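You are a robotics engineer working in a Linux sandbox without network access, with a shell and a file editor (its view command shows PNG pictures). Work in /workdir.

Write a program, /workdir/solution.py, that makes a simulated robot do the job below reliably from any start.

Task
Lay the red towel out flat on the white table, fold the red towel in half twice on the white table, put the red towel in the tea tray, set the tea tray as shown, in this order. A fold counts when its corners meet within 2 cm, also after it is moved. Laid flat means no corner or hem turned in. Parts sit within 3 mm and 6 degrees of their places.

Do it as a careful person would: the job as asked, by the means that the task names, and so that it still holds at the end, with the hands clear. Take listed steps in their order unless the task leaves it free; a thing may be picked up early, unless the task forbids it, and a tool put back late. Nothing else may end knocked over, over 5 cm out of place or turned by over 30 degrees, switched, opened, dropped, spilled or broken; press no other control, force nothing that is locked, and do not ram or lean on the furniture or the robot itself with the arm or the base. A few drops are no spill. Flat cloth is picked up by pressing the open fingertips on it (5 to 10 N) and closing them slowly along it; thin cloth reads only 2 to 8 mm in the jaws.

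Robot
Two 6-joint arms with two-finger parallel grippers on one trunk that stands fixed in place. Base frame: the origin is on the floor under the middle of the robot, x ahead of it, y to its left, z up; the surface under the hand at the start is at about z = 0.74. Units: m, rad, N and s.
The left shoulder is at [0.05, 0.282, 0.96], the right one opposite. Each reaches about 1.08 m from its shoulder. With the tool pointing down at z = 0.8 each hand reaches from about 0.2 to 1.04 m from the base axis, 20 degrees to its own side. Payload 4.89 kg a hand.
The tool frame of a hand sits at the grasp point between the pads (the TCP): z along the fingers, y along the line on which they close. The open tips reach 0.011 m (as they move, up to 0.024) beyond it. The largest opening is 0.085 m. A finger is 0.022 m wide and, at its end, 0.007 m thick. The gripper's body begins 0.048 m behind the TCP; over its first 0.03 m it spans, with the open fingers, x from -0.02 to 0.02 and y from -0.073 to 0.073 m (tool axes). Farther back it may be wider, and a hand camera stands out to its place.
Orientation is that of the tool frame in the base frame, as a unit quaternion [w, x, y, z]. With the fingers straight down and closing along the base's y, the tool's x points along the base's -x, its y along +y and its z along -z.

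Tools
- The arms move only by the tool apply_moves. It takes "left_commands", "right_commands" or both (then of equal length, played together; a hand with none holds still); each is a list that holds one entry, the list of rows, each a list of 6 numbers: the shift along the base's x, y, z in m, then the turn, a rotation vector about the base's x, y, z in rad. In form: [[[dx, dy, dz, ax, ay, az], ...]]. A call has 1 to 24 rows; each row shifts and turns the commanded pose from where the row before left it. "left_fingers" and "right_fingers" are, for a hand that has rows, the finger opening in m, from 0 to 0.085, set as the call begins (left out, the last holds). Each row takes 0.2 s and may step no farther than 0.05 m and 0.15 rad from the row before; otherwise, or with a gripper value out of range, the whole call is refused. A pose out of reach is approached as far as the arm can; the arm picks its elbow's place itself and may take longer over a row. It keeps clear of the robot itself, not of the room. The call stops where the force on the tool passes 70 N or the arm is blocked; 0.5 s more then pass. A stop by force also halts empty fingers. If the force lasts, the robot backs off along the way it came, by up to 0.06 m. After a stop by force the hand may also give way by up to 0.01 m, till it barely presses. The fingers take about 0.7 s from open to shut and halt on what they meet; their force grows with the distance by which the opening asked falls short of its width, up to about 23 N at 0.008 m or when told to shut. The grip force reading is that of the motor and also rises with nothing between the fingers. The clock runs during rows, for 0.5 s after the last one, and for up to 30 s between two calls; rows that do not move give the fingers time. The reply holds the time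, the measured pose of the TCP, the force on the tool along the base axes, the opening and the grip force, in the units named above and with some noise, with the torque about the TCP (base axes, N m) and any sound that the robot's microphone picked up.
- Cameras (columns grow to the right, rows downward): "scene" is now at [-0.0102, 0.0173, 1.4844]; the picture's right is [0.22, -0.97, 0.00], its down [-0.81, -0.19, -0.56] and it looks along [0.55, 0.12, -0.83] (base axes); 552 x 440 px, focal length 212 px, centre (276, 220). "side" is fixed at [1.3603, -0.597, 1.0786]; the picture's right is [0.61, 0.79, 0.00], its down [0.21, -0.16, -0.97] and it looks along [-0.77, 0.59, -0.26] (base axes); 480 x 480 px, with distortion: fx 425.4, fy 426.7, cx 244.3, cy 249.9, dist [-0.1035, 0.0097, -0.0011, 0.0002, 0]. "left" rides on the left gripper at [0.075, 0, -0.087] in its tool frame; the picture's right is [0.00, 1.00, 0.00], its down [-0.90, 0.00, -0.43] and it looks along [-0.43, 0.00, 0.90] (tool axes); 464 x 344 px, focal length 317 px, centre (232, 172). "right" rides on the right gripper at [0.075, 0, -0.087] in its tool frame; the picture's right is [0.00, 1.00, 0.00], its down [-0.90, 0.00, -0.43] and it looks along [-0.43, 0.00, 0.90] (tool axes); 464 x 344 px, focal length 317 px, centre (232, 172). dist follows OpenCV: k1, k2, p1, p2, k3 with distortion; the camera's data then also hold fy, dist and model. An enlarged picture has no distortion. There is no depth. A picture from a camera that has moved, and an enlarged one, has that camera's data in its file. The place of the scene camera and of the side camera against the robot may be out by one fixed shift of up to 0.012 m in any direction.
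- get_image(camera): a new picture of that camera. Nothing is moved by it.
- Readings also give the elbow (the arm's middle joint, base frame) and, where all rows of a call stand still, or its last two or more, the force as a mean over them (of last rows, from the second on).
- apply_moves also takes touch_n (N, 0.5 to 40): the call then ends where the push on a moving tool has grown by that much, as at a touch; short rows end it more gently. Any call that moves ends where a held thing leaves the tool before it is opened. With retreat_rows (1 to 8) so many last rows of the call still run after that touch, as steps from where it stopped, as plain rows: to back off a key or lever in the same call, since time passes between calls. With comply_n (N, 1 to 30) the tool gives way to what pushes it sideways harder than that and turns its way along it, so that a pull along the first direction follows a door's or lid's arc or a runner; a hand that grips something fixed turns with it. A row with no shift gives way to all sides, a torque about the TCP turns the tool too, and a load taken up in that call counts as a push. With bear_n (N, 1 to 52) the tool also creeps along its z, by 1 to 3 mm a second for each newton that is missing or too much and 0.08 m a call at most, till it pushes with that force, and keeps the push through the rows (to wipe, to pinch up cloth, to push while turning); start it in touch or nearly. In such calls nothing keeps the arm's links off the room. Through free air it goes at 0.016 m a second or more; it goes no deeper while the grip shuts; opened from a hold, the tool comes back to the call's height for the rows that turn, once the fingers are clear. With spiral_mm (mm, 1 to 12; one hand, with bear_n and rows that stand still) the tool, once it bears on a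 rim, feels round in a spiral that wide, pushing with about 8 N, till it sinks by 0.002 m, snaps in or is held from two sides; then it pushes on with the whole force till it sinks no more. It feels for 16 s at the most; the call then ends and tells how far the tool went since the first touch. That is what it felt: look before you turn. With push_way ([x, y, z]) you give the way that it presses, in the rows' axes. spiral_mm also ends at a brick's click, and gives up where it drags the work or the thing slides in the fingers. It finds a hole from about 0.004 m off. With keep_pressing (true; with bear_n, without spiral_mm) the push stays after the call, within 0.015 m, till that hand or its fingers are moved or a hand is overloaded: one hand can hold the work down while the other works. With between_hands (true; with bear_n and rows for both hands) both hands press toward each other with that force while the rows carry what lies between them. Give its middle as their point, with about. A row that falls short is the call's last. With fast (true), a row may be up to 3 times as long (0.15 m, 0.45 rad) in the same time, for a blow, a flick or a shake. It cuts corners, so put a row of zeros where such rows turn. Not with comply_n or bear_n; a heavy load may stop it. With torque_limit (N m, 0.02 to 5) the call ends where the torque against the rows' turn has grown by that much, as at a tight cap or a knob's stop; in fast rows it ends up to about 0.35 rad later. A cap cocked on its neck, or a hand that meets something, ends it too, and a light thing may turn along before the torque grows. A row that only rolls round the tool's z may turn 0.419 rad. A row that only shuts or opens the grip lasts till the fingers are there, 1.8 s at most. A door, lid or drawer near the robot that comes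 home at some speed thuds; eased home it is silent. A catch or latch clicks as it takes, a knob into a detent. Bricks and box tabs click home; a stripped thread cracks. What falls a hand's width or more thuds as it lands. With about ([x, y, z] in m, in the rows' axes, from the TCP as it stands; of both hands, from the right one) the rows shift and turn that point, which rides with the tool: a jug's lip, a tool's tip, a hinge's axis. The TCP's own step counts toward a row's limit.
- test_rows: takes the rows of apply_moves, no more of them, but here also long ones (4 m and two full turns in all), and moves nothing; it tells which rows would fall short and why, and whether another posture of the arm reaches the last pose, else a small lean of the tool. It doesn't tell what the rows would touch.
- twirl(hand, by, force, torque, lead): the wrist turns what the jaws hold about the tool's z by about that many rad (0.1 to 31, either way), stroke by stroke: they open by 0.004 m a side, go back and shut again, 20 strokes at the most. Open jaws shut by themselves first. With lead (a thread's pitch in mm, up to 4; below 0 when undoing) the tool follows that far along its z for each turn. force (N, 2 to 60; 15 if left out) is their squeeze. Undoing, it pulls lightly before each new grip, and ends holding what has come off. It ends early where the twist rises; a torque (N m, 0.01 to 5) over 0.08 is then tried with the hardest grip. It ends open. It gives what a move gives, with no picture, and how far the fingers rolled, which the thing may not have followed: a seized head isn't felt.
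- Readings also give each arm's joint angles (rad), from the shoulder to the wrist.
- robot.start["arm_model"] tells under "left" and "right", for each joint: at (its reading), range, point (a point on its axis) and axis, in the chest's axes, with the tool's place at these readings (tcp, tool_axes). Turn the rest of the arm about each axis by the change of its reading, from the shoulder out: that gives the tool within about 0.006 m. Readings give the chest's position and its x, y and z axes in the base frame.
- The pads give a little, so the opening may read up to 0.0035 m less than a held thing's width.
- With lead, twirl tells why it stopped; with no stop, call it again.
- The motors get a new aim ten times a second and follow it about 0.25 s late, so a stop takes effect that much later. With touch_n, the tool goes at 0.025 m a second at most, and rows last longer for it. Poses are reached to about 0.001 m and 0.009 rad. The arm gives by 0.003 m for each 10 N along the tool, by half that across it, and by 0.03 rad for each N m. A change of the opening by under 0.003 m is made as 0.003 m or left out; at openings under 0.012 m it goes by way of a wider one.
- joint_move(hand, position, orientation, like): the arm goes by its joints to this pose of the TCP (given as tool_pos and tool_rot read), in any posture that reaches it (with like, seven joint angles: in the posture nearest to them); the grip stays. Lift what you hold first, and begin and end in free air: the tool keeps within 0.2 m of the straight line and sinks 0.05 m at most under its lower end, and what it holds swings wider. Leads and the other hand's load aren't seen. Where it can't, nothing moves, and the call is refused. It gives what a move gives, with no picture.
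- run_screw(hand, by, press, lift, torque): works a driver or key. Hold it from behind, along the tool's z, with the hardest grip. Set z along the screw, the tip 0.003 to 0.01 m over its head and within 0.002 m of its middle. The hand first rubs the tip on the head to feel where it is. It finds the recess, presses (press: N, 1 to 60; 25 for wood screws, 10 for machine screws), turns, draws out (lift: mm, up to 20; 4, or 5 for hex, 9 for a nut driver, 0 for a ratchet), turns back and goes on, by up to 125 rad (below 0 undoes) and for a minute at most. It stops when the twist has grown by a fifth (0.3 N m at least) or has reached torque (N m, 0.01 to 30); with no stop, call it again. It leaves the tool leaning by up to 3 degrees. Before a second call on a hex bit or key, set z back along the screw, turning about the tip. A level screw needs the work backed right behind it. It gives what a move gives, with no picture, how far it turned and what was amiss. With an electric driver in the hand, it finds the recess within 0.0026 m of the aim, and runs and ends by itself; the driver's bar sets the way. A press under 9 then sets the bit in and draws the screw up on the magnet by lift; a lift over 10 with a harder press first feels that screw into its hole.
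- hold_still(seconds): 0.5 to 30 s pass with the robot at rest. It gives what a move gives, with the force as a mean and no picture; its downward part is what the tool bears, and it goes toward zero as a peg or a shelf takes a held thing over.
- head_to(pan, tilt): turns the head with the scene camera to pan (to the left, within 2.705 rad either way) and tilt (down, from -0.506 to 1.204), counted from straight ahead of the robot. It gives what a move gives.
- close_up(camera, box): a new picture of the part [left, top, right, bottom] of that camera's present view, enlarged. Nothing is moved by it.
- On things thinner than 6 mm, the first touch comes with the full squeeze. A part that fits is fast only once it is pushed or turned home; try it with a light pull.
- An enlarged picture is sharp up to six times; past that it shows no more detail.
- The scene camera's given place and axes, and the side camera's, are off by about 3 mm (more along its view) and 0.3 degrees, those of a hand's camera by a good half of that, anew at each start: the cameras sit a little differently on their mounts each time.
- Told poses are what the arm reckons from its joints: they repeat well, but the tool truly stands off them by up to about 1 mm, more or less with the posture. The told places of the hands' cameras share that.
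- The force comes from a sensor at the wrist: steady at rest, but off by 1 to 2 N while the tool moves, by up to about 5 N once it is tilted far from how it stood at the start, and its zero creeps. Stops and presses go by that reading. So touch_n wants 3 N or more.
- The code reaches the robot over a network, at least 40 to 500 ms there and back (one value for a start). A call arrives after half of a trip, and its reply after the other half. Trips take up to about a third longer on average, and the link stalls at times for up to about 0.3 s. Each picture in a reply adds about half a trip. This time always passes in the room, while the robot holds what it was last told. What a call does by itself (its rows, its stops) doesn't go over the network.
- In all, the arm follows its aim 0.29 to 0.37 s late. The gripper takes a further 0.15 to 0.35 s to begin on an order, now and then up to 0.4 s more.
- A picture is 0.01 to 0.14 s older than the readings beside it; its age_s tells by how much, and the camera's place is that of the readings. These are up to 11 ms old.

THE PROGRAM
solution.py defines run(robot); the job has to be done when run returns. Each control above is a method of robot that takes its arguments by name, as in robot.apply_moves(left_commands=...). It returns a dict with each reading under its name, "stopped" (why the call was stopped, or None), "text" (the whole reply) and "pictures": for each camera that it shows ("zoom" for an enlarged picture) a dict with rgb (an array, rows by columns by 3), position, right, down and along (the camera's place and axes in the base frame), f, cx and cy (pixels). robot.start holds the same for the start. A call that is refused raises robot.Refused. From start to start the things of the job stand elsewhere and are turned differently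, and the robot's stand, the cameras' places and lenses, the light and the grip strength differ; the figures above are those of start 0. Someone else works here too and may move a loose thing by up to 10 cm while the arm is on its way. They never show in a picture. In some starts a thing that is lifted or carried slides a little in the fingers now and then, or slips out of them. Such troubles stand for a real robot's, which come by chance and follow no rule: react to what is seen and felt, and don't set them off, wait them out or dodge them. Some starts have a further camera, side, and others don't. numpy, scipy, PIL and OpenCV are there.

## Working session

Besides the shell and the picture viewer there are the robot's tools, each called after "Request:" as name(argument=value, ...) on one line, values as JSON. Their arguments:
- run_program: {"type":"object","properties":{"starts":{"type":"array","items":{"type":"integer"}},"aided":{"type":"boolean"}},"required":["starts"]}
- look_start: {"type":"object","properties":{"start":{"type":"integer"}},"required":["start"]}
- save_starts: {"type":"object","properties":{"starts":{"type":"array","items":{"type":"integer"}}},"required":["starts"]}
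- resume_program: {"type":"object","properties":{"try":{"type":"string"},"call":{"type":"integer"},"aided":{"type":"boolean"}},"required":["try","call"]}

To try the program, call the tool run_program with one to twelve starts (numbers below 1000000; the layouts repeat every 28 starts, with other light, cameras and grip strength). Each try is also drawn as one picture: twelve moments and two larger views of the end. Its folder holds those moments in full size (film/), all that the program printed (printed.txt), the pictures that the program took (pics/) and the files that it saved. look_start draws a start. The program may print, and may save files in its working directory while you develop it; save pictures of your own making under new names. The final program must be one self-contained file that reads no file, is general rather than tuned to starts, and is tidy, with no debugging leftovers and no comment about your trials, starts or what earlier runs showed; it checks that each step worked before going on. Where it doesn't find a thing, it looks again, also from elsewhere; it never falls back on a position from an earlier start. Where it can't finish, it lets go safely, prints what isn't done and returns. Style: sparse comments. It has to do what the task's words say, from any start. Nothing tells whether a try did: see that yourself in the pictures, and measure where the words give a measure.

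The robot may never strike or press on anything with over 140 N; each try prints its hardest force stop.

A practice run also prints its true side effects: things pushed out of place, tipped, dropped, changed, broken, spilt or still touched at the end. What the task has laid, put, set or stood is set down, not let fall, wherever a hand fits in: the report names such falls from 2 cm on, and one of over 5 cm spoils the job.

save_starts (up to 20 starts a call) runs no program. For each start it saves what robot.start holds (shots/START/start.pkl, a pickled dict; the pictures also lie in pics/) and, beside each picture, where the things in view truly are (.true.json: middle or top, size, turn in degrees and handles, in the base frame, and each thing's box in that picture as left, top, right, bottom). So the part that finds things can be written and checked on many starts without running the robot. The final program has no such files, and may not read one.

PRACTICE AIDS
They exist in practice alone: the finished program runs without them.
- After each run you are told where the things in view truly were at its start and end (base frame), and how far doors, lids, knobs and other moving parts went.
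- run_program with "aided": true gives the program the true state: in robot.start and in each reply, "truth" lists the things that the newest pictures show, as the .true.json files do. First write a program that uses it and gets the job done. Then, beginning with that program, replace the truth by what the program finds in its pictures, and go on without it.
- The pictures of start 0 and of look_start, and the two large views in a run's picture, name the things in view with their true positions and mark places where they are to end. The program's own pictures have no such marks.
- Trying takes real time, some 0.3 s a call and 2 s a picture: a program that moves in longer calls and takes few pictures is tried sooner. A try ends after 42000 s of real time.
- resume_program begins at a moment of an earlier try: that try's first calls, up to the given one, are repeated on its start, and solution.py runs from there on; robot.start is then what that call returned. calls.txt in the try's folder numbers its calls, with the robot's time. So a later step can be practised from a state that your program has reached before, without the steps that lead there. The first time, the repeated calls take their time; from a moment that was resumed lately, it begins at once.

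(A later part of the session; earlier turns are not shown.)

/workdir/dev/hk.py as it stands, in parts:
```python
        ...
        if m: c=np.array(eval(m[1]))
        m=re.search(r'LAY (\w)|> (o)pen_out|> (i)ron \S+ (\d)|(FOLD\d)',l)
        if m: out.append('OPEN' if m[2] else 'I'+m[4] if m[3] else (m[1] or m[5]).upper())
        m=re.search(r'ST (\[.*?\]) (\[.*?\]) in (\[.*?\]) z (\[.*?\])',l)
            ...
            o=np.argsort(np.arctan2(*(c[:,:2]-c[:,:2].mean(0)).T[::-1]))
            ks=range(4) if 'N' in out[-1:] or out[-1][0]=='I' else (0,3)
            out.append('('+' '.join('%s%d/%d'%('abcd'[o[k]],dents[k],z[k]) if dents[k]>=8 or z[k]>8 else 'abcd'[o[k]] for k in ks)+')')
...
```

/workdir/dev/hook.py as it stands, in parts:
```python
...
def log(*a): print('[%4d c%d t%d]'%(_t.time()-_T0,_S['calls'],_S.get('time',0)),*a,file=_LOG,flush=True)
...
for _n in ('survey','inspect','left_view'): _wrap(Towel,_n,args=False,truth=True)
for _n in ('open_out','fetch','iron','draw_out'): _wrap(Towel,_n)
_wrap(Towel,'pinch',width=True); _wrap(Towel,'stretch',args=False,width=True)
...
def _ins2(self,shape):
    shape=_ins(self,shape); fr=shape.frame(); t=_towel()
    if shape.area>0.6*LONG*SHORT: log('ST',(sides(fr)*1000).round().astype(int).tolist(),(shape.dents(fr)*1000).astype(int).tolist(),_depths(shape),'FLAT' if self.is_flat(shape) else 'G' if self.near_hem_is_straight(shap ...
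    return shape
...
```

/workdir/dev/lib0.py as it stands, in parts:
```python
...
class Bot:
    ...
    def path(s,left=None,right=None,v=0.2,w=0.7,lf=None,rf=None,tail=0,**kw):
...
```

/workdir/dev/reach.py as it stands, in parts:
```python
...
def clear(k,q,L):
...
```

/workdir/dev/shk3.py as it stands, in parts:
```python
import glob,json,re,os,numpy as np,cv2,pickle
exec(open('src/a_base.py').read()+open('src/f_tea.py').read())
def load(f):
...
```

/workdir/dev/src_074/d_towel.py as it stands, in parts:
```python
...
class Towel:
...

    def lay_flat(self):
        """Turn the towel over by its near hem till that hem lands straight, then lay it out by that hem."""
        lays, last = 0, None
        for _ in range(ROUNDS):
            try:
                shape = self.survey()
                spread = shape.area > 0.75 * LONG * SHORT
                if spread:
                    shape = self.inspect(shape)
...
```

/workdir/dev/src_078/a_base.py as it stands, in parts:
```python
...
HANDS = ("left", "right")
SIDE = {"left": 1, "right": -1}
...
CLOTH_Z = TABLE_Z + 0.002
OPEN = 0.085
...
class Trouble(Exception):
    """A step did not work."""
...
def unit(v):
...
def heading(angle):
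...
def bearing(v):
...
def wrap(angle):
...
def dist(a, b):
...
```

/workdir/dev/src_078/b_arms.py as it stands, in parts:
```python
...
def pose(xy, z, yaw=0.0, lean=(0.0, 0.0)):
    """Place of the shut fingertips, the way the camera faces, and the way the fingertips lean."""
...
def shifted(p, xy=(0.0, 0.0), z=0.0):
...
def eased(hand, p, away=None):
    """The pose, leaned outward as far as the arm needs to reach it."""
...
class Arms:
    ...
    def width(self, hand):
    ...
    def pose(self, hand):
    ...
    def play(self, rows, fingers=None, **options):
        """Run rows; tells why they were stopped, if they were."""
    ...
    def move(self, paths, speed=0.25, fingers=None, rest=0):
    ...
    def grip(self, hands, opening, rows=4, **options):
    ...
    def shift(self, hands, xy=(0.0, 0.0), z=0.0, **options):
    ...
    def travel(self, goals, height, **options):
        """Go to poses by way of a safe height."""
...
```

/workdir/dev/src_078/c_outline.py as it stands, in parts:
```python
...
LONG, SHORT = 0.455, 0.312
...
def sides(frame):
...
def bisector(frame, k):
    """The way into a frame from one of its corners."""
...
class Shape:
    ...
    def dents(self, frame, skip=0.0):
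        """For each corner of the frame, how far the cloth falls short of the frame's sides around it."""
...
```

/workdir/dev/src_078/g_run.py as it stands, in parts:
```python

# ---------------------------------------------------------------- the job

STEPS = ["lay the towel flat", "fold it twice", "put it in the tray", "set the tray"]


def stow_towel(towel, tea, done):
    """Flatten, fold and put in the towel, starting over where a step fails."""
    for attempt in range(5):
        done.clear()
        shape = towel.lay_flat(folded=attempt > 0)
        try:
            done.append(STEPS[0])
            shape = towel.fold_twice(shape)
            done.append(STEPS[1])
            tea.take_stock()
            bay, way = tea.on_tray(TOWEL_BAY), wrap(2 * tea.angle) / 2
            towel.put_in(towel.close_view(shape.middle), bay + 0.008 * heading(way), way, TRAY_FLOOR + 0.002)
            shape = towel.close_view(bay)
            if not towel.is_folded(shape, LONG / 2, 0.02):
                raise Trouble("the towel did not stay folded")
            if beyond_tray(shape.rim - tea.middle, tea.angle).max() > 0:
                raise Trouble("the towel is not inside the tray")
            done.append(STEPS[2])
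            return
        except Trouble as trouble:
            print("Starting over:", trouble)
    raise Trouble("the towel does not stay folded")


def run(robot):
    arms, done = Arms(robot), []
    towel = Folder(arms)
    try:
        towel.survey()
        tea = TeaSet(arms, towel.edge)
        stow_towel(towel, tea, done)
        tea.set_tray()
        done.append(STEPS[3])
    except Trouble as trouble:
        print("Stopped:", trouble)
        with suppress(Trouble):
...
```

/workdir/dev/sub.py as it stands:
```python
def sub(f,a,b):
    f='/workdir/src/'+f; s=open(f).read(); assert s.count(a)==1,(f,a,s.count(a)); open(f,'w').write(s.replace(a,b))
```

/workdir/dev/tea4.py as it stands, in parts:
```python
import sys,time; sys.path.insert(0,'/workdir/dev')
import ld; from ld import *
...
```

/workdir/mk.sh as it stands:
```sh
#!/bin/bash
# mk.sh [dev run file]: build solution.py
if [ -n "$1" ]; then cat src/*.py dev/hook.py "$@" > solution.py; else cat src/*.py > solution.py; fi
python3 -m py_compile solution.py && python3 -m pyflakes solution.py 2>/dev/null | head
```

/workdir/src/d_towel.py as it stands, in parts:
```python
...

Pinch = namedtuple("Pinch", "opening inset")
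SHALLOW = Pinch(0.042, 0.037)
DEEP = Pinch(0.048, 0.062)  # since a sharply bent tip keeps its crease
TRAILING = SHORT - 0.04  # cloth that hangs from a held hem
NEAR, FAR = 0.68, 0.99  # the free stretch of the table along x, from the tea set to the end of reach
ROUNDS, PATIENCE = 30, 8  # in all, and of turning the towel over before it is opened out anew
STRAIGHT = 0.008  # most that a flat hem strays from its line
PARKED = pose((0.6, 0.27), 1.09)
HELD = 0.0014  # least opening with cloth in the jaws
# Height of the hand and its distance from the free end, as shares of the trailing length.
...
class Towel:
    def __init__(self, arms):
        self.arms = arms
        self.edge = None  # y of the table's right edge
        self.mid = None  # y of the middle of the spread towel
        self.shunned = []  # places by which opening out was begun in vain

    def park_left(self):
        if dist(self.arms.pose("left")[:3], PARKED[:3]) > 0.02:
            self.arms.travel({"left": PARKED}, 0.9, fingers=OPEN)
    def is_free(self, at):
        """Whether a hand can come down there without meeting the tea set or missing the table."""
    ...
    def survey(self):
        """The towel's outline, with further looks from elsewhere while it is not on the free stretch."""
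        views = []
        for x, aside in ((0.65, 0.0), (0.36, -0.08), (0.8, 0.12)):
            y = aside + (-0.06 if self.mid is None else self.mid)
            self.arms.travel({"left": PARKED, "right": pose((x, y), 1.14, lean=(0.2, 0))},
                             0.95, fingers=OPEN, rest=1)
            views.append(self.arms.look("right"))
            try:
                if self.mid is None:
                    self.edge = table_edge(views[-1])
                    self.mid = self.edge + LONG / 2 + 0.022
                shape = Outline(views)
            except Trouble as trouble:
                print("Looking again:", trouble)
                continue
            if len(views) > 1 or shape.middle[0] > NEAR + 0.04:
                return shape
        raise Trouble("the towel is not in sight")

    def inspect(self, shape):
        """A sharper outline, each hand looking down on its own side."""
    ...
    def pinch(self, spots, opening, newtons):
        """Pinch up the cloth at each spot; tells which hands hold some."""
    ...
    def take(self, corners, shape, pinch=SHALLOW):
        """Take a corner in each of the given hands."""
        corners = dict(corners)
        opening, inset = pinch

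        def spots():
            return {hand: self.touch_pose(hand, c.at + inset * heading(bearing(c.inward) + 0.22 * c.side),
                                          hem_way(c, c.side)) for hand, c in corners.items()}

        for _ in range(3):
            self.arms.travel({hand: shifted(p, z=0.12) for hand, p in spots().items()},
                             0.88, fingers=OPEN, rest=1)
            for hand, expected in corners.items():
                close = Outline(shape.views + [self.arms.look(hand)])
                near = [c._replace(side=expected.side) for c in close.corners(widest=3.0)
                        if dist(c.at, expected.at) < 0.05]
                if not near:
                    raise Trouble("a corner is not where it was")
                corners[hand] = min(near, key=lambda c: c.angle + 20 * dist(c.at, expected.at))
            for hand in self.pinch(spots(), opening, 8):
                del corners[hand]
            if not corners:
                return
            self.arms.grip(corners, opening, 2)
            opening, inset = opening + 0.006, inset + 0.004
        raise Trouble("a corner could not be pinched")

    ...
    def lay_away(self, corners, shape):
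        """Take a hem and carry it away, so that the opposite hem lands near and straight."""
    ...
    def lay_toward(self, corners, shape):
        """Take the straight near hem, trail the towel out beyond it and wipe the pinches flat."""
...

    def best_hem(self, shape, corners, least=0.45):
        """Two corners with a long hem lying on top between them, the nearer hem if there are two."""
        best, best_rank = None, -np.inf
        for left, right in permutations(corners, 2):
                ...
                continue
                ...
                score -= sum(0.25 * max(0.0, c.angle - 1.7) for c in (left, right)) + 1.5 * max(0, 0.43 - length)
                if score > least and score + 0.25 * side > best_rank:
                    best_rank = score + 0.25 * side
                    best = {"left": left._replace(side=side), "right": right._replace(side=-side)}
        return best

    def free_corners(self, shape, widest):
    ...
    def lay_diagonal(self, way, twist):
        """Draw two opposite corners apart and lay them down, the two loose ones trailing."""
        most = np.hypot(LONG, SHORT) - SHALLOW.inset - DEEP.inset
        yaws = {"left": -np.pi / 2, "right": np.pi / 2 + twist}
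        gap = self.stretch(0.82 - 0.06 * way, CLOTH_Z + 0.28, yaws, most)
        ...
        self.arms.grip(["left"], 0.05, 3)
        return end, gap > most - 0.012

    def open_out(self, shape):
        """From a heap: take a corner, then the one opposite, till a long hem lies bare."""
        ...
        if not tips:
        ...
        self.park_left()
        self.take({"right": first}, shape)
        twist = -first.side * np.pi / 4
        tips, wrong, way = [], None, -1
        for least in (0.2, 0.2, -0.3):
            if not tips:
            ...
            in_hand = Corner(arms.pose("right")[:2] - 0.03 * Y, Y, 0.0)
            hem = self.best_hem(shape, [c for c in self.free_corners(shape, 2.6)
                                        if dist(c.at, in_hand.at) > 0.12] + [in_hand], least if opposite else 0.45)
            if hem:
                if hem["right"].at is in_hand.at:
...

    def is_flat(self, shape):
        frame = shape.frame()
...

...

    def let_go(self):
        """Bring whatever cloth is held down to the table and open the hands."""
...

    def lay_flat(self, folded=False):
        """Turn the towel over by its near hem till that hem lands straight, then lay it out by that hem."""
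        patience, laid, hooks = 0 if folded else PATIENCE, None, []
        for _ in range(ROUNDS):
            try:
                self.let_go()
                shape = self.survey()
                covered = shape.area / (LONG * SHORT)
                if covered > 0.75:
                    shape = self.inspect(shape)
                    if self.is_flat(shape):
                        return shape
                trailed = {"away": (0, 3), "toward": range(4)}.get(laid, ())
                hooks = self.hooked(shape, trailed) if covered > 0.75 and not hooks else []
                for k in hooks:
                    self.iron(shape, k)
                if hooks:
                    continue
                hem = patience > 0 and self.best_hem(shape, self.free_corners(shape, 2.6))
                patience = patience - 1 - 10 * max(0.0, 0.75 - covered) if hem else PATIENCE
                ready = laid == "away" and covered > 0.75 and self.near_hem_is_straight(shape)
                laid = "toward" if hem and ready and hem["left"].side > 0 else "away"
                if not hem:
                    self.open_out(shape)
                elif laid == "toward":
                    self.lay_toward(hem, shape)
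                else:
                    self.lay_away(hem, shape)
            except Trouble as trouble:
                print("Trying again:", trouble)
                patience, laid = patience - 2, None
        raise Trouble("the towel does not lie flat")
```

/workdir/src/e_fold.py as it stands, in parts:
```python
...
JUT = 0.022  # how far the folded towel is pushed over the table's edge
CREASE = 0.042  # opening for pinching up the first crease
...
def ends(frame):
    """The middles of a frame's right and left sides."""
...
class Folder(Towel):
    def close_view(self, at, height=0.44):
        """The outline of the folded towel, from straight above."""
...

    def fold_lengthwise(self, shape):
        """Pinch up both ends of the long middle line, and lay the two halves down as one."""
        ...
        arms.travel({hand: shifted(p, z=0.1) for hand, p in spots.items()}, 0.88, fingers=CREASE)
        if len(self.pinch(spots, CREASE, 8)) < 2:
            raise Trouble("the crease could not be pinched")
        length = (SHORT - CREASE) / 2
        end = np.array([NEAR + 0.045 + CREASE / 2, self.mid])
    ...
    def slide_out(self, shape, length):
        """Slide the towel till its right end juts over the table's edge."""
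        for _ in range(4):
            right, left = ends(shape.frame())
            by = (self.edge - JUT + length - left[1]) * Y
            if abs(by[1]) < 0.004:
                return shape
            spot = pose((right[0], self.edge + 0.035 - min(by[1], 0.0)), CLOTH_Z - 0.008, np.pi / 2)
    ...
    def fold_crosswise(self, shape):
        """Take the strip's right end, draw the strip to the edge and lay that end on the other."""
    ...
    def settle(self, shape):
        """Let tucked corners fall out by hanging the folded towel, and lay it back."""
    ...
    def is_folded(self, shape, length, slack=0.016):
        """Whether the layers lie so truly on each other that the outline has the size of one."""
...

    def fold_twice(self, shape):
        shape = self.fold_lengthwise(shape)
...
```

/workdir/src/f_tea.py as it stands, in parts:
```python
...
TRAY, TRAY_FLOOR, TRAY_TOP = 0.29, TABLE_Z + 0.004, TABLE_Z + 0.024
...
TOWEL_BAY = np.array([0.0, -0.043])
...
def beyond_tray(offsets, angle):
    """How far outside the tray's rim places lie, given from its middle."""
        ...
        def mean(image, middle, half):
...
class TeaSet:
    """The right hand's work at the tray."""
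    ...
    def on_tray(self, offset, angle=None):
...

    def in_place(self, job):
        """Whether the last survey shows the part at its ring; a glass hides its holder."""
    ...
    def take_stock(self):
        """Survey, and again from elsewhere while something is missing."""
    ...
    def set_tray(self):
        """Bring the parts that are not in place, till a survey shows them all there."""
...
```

```bash
cd /workdir; cp -r src dev/src_082; cat > /tmp/ed.py <<'E'
import sys; sys.path.insert(0,'/workdir/dev'); from sub import sub
T='d_towel.py'
sub(T,'''Pinch = namedtuple("Pinch", "opening inset")
SHALLOW = Pinch(0.042, 0.037)
DEEP = Pinch(0.048, 0.062)  # since a sharply bent tip keeps its crease
''','''# swerve: how far the pinch lies off the corner's middle line, away from the long hem
Pinch = namedtuple("Pinch", "opening inset swerve")
SHALLOW = Pinch(0.042, 0.037, 0.22)
FIRST = Pinch(0.042, 0.037, 0.22)
DEEP = Pinch(0.048, 0.062, 0.0)  # since a sharply bent tip keeps its crease
''')
sub(T,'ROUNDS, PATIENCE = 30, 8','ROUNDS, PATIENCE = 40, 10')
sub(T,'''STRAIGHT = 0.008  # most that a flat hem strays from its line
''','''STRAIGHT, BRUSHED = 0.008, 0.013  # most that a flat hem strays from its line, and a tip that was brushed out
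''')
sub(T,'HELD = 0.0014  # least opening with cloth in the jaws','HELD, BUNCH = 0.0014, 0.0036  # least opening with cloth in the jaws, and with several layers of it')
sub(T,'''        self.shunned = []  # places by which opening out was begun in vain
''','''        self.shunned = []  # places by which opening out was begun in vain
        self.bunched = False  # whether it was last begun by several layers
        self.creased = False  # whether a tip had to be brushed out
''')
sub(T,'''        for x, aside in ((0.65, 0.0), (0.36, -0.08), (0.8, 0.12)):
            y = aside + (-0.06 if self.mid is None else self.mid)
            self.arms.travel({"left": PARKED, "right": pose((x, y), 1.14, lean=(0.2, 0))},
''','''        for x, aside, lean in ((0.65, 0.0, 0.2), (0.4, -0.08, -0.15), (0.8, 0.12, 0.2)):
            y = aside + (-0.06 if self.mid is None else self.mid)
            self.arms.travel({"left": PARKED, "right": pose((x, y), 1.14, lean=(lean, 0))},
''')
sub(T,'''            if len(views) > 1 or shape.middle[0] > NEAR + 0.04:
                return shape
''','''            if shape.area > 0.07 * LONG * SHORT and (len(views) > 1 or shape.middle[0] > NEAR + 0.04):
                return shape
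''')
sub(T,'opening, inset = pinch\n','opening, inset, swerve = pinch\n')
sub(T,'bearing(c.inward) + 0.22 * c.side','bearing(c.inward) + swerve * c.side')
sub(T,'''    def best_hem(self, shape, corners, least=0.45):
        """Two corners with a long hem lying on top between them, the nearer hem if there are two."""''',
'''    def best_hem(self, shape, corners, liked, least=0.45):
        """Two corners with a long hem lying on top between them; of two hems the near (1) or the far (-1)."""''')
sub(T,'''                if score > least and score + 0.25 * side > best_rank:
                    best_rank = score + 0.25 * side
''','''                if score > least and score + 0.25 * side * liked > best_rank:
                    best_rank = score + 0.25 * side * liked
''')
sub(T,'''        most = np.hypot(LONG, SHORT) - SHALLOW.inset - DEEP.inset
''','''        most = np.hypot(LONG, SHORT) - FIRST.inset - DEEP.inset
''')
sub(T,'return end, gap > most - 0.012','return end, gap > LONG - 0.04')
sub(T,'''        self.take({"right": first}, shape)
        twist''','''        self.take({"right": first}, shape, FIRST)
        self.bunched = arms.width("right") > BUNCH and not self.bunched
        twist''')
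sub(T,'for least in (0.2, 0.2, -0.3):','for least in () if self.bunched else (0.2, 0.2, -0.3):')
sub(T,'''            hem = self.best_hem(shape, [c for c in self.free_corners(shape, 2.6)
                                        if dist(c.at, in_hand.at) > 0.12] + [in_hand], least if opposite else 0.45)
''','''            loose = [c for c in self.free_corners(shape, 2.6)
                     if dist(c.at, in_hand.at) > 0.12 and not (opposite and dist(c.at, laid) < 0.1)]
            hem = self.best_hem(shape, loose + [in_hand], -1, least if opposite else 0.45)
''')
s=open('/workdir/src/'+T).read()
a,b=s.index('    def is_flat(self'),s.index('    def let_go(self')
s=s[:a]+'''    def is_flat(self, shape, slack=BRUSHED):
        frame = shape.frame()
        lack = np.tile([SHORT, LONG], 2) - sides(frame)
        return lack[0::2].max() < 0.011 and lack[1::2].max() < 0.015 and shape.dents(frame).max() < slack

    def near_hem_is_straight(self, shape, slack):
        frame = shape.frame()
        return shape.dents(frame)[[0, 3]].max() < slack and sides(frame)[3] > LONG - 0.018

    def hooked(self, shape, among):
        """The corners where just the tip is turned in."""
        frame = shape.frame()
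        return [k for k in among if STRAIGHT <= shape.dents(frame)[k] < 0.026
                and shape.dents(frame, 0.045)[k] < STRAIGHT and self.is_free(frame[k] + 0.04 * bisector(frame, k))]

    def brush(self, shape, k):
        """Hold the towel down with one hand and sweep the other's fingertips out over a corner."""
        arms, frame = self.arms, shape.frame()
        holder, wiper = HANDS if k < 2 else HANDS[::-1]
        inward, inset = bisector(frame, k), 2 * shape.dents(frame)[k] + 0.024
        end = eased(wiper, pose(frame[k], CLOTH_Z + 0.006, -SIDE[wiper] * np.pi / 2,
                                (0.5 * (k == 2), 0.4 * (wiper == "left"))))
        spots = {holder: pose(frame[k] + 0.33 * unit(frame.mean(0) - frame[k] + 0.2 * inward),
                              CLOTH_Z + 0.006, -SIDE[holder] * np.pi / 2),
                 wiper: shifted(end, inset * inward)}
        arms.travel({hand: shifted(p, z=0.03) for hand, p in spots.items()}, 0.86, fingers=0.0)
        arms.move(spots, 0.08)
        arms.grip(HANDS, 0.0, 6, bear_n=5)
        arms.play({wiper: [[0, 0, 0.0045, 0, 0, 0]] + [[*(-inward * inset / 8), 0, 0, 0, 0]] * 8})
        arms.shift(HANDS, z=0.07)
        self.creased = True

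'''+s[b:]
a=s.index('    def lay_flat(self')
s=s[:a]+'''    def lay_flat(self, folded=False):
        """Turn the towel over by its near hem till that hem lands straight, then lay it out by that hem."""
        patience, laid, hooks, before = 0 if folded else PATIENCE, None, [], 0.0
        for _ in range(ROUNDS):
            try:
                self.let_go()
                shape = self.survey()
                covered, slack = shape.area / (LONG * SHORT), BRUSHED if hooks else STRAIGHT
                if covered > 0.75:
                    shape = self.inspect(shape)
                    if self.is_flat(shape, slack):
                        return shape
                trailed = {"away": (0, 3), "toward": range(4)}.get(laid, ())
                hooks = self.hooked(shape, trailed) if covered > 0.75 and not hooks else []
                for k in hooks:
                    self.brush(shape, k)
                if hooks:
                    continue
                hopeful = patience > 0 and covered > min(0.66, before + 0.08)
                hem = hopeful and self.best_hem(shape, self.free_corners(shape, 2.6), 1)
                patience, before = (patience - 1, covered) if hem else (PATIENCE, 0.0)
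                ready = laid == "away" and covered > 0.75 and self.near_hem_is_straight(shape, slack)
                laid = "toward" if hem and ready and hem["left"].side > 0 else "away"
                if not hem:
                    self.open_out(shape)
                elif laid == "toward":
                    self.lay_toward(hem, shape)
                else:
                    self.lay_away(hem, shape)
            except Trouble as trouble:
                print("Trying again:", trouble)
                patience, laid = patience - 2, None
        raise Trouble("the towel does not lie flat")
'''
open('/workdir/src/'+T,'w').write(s)

F='e_fold.py'
sub(F,'''        if len(self.pinch(spots, CREASE, 8)) < 2:
            raise Trouble("the crease could not be pinched")
''','''        empty = dict(spots)
        for newtons in (8, 10, 10):
            if empty:
                for hand in self.pinch(empty, CREASE, newtons):
                    del empty[hand]
        if empty:
            raise Trouble("the crease could not be pinched")
''')
sub(F,'''        for _ in range(4):
            right, left = ends(shape.frame())
            by = (self.edge - JUT + length - left[1]) * Y
            if abs(by[1]) < 0.004:
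''','''        for slack in (0.004, 0.004, 0.007, 0.01, 0.013):
            right, left = ends(shape.frame())
            by = (self.edge - JUT + length - left[1]) * Y
            if abs(by[1]) < slack:
''')
s=open('/workdir/src/'+F).read()
a=s.index('    def fold_twice(self')
s=s[:a]+'''    def fold_again(self, shape):
        """The second fold, shaken out where corners may be tucked in."""
        shape = self.fold_crosswise(shape)
        for doubtful in (self.creased, False):
            if (doubtful or not self.is_folded(shape, LONG / 2)) and self.is_folded(shape, LONG / 2, 0.05):
                shape = self.settle(shape)
        return shape
'''
open('/workdir/src/'+F,'w').write(s)

open('/workdir/src/g_run.py','w').write('''

# ---------------------------------------------------------------- the job

STEPS = ["lay the towel flat", "fold it once", "fold it again", "put it in the tray", "set the tray"]


def stow_towel(towel, tea, done):
    """Flatten, fold and put in the towel. A step that fails is tried again if the one before still holds."""

    def put_in(shape):
        tea.take_stock()
        bay, way = tea.on_tray(TOWEL_BAY), wrap(2 * tea.angle) / 2
        towel.put_in(towel.close_view(shape.middle), bay + 0.008 * heading(way), way, TRAY_FLOOR + 0.002)
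        return towel.close_view(bay)

    actions = [None, towel.fold_lengthwise, towel.fold_again, put_in]
    results = [towel.is_flat,
               lambda shape: towel.is_folded(shape, LONG, 0.014),
               lambda shape: towel.is_folded(shape, LONG / 2) and shape.middle[0] > NEAR,
               lambda shape: towel.is_folded(shape, LONG / 2, 0.02) and tea.contains(shape.rim)]
    for attempt in range(20):
        if not done:
            shape = towel.lay_flat(folded=attempt > 0)
            done.append(STEPS[0])
        step = len(done)
        try:
            shape = actions[step](shape)
        except Trouble as trouble:
            print("Trying again:", trouble)
            shape = towel.look_again()
        if results[step](shape):
            done.append(STEPS[step])
        elif not results[step - 1](shape):
            print("Starting over, as this failed:", STEPS[step])
            done.clear()
        if len(done) == len(results):
            return
    raise Trouble("the towel does not stay folded")


def run(robot):
    arms, done = Arms(robot), []
    towel = Folder(arms)
    try:
        towel.survey()
        tea = TeaSet(arms, towel.edge)
        stow_towel(towel, tea, done)
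        tea.set_tray()
        done.append(STEPS[-1])
    except Trouble as trouble:
        print("Stopped:", trouble)
        with suppress(Trouble):
            towel.let_go()
        with suppress(Trouble):
            arms.move({hand: shifted(arms.pose(hand), z=max(0.0, 1.0 - arms.pose(hand)[2])) for hand in HANDS},
                      fingers=OPEN)
    print("Not done: " + ", ".join(STEPS[len(done):]) if len(done) < len(STEPS) else "Done.")
''')
sub('f_tea.py','''    def in_place(self, job):''','''    def contains(self, places):
        return self.middle is not None and beyond_tray(places - self.middle, self.angle).max() < 0

    def in_place(self, job):''')
E
python3 /tmp/ed.py; cat dev/mock.py
```

```text
import numpy as np, cv2, pickle, os, sys, runpy
from scipy.spatial.transform import Rotation as Rot
class Mock:
    class Refused(Exception): pass
    def __init__(s,rect=(0.68,0.98,-0.265,0.185)):
        s.start=pickle.load(open('/workdir/shots/0/start.pkl','rb')); s.rect=rect; s.t=0
        s.p={h:np.array(s.start[h+'_tool_pos']) for h in('left','right')}
        s.R={h:Rot.from_quat(np.roll(s.start[h+'_tool_rot'],-1)) for h in s.p}; s.w={h:0.085 for h in s.p}; s.yaw={h:0. for h in s.p}; s.held=0.003
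    def st(s):
        d={'time':s.t,'stopped':None,'text':''}
        for h in s.p:
            d.update({h+'_tool_pos':s.p[h].tolist(),h+'_tool_rot':np.roll(s.R[h].as_quat(),1).tolist(),h+'_grip_width':max(s.w[h],s.held),h+'_contact_force':[0,0,0],h+'_grasp_force':20,h+'_joint angles':[0,0,0,0,0,0,s.yaw[h]*(1 if h=='left' else -1)]})
        return d
    def apply_moves(s,**a):
        n=set()
        for h in s.p:
            if h+'_commands' in a:
                rows=np.array(a[h+'_commands'][0]); n.add(len(rows)); assert 0<len(rows)<=24
                assert np.linalg.norm(rows[:,:3],axis=1).max()<=0.05 and np.linalg.norm(rows[:,3:],axis=1).max()<=0.15,rows
                if 'touch_n' in a: rows=rows[:max(1,len(rows)//4)]
                for r in rows: s.p[h]=s.p[h]+r[:3]; s.yaw[h]-=r[3:]@s.R[h].as_matrix()[:,2]; s.R[h]=Rot.from_rotvec(r[3:])*s.R[h]
                s.w[h]=a.get(h+'_fingers',s.w[h]); assert 0<=s.w[h]<=0.085
        assert len(n)==1; s.t+=0.2*n.pop()+0.6
        d=s.st()
        if 'touch_n' in a: d['stopped']='touch'
        return d
    def hold_still(s,seconds): s.t+=seconds; return s.st()
    def get_image(s,camera):
        if camera not in s.p: return {'pictures':{}}
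        R=s.R[camera].as_matrix(); o=s.p[camera]+R@[0.075,0,-0.087]; A=np.array([[0,1,0],[-.903,0,-.43],[-.43,0,.903]])@R.T
        v,u=np.mgrid[0:688,0:928]/2+.25; d=np.stack([(u-232)/317,(v-172)/317,np.ones_like(u)],-1)@A; P=o+d*((0.742-o[2])/d[...,2:])
        im=np.full(P.shape,200.); im[P[...,1]<-0.28]=(190,140,80); x0,x1,y0,y1=s.rect
        m=(P[...,0]>x0)&(P[...,0]<x1)&(P[...,1]>y0)&(P[...,1]<y1); im[m]=(190,70,70)
        im[m&((P[...,0]-x0-0.003)%0.048<0.006)]=220
        return {'pictures':{camera:dict(rgb=cv2.resize(im,(464,344),interpolation=cv2.INTER_AREA).astype(np.uint8),position=o,right=A[0],down=A[1],along=A[2],f=317,cx=232,cy=172)}}
if __name__=='__main__':
    os.makedirs('/tmp/mock',exist_ok=True); os.chdir('/tmp/mock'); os.system('rm -f *.png')
    g=runpy.run_path('/workdir/solution.py')
    if len(sys.argv)>1: globals().update(g); exec(sys.argv[1])
    else: g['run'](Mock())
    print(open('log.txt').read()[-1500:])
```

```bash
cd /workdir; cat > /tmp/ed.py <<'E'
import sys; sys.path.insert(0,'/workdir/dev'); from sub import sub
T='d_towel.py'
sub(T,'def lay_flat(self, folded=False):','def lay_flat(self):')
sub(T,'patience, laid, hooks, before = 0 if folded else PATIENCE, None, [], 0.0','patience, laid, hooks, before = PATIENCE, None, [], 1.0')
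sub('e_fold.py','''    def fold_lengthwise(self''','''    def look_again(self):
        self.let_go()
        shape = self.survey()
        return self.inspect(shape) if shape.area > 0.4 * LONG * SHORT else self.close_view(shape.middle)

    def fold_lengthwise(self''')
G='g_run.py'
sub(G,'''    for attempt in range(20):
        if not done:
            shape = towel.lay_flat(folded=attempt > 0)
            done.append(STEPS[0])
        step = len(done)
        try:
            shape = actions[step](shape)
        except Trouble as trouble:
            print("Trying again:", trouble)
            shape = towel.look_again()
        if results[step](shape):
            done.append(STEPS[step])
        elif not results[step - 1](shape):
''','''    for _ in range(20):
        if not done:
            shape = towel.lay_flat()
            done.append(STEPS[0])
        step = len(done)
        try:
            shape = actions[step](shape)
        except Trouble as trouble:
            print("Looking again:", trouble)
            shape = None
            with suppress(Trouble):
                shape = towel.look_again()
        if shape and results[step](shape):
            done.append(STEPS[step])
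        elif not (shape and results[step - 1](shape)):
''')
E
python3 /tmp/ed.py; sed -i "s/'fetch','iron'/'fetch','brush'/" dev/hook.py; sed -i 's/> iron/> brush/' fl.sh dev/sv.py; sed -i 's/> (i)ron/> (b)rush/' dev/wl.py dev/hk.py; sed -i "s/'I'+m\[4\]/'B'+m[4]/; s/out\[-1\]\[0\]=='I'/out[-1][0]=='B'/" dev/hk.py
cat > dev/p.py <<'E'
import os as _os, re as _re
_m=_re.search(r'start(\d+)',_os.getcwd()); _N=int(_m[1]) if _m else 0
FIRST=[Pinch(0.042,0.037,0.22),Pinch(0.042,0.05,-0.15),Pinch(0.04,0.05,-0.15),Pinch(0.036,0.052,-0.3)][_N%4]
log('FIRST',FIRST)
CAP=170
def _f2(self,shape): raise SystemExit
Folder.fold_again=_f2
E
./mk.sh dev/r11.py dev/p.py; python3 dev/mock.py "run(Mock((0.70,0.98,-0.25,0.165)))" 2>&1 | tail -12 | cut -c1-200
```

```text
         ~~~~~^^^^^^^
  File "/workdir/solution.py", line 1432, in run
    stow_towel(towel, tea, done)
    ~~~~~~~~~~^^^^^^^^^^^^^^^^^^
  File "/workdir/solution.py", line 1406, in stow_towel
    shape = towel.lay_flat()
  File "/workdir/solution.py", line 763, in lay_flat
    shape = self.inspect(shape)
  File "/workdir/solution.py", line 1511, in _ins2
    if shape.area>0.6*LONG*SHORT: log('ST',(sides(fr)*1000).round().astype(int).tolist(),(shape.dents(fr)*1000).astype(int).tolist(),_depths(shape),'FLAT' if self.is_flat(shape) else 'G' if self.near_
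                                                                                                                                                                                              ~~~~~~~~~~
TypeError: Towel.near_hem_is_straight() missing 1 required positional argument: 'slack'
```

```bash
cd /workdir; sed -i "s/'FLAT' if self.is_flat(shape) else 'G' if self.near_hem_is_straight(shape)/'FLAT' if self.is_flat(shape,STRAIGHT) else 'G' if self.near_hem_is_straight(shape,STRAIGHT)/" dev/hook.py
sed -i 's/^FIRST=.*/FIRST=[Pinch(0.042,0.05,-0.15),Pinch(0.04,0.058,-0.25)][_N%2]/' dev/p.py
./mk.sh dev/r11.py dev/p.py; python3 dev/mock.py "run(Mock((0.70,0.98,-0.25,0.165)))" 2>&1 | tail -4 | cut -c1-200;  python3 dev/mock.py "run(Mock((0.68,0.992,-0.26,0.195)))" 2>&1 | tail -8 | cut -c1-200
```

```text
[  33 c169 t273] LAY over
[  33 c170 t275] CAP
[  33 c170 t275] END

[  13 c157 t301] < inspect O(1.059)  
[  13 c157 t301] ST [313, 455, 313, 455] [0, 0, 0, 0]  FLAT
[  13 c157 t301] FOLD1 at [0.679, -0.26] sides [313.0, 455.0, 313.0, 455.0] dents [0.0, 0.0, 0.0, 0.0]  
[  13 c159 t307] > pinch {l:[0.836, 0.173, 0.742, 1.571, 0.0, 0.35], r:[0.836, -0.238, 0.742, -1.571, 0.0, 0.0]} 0.042 8
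[  13 c163 t313] < pinch [left, right] w 0.0030 0.0030 
[  14 c170 t330] CAP
[  14 c170 t330] END
```

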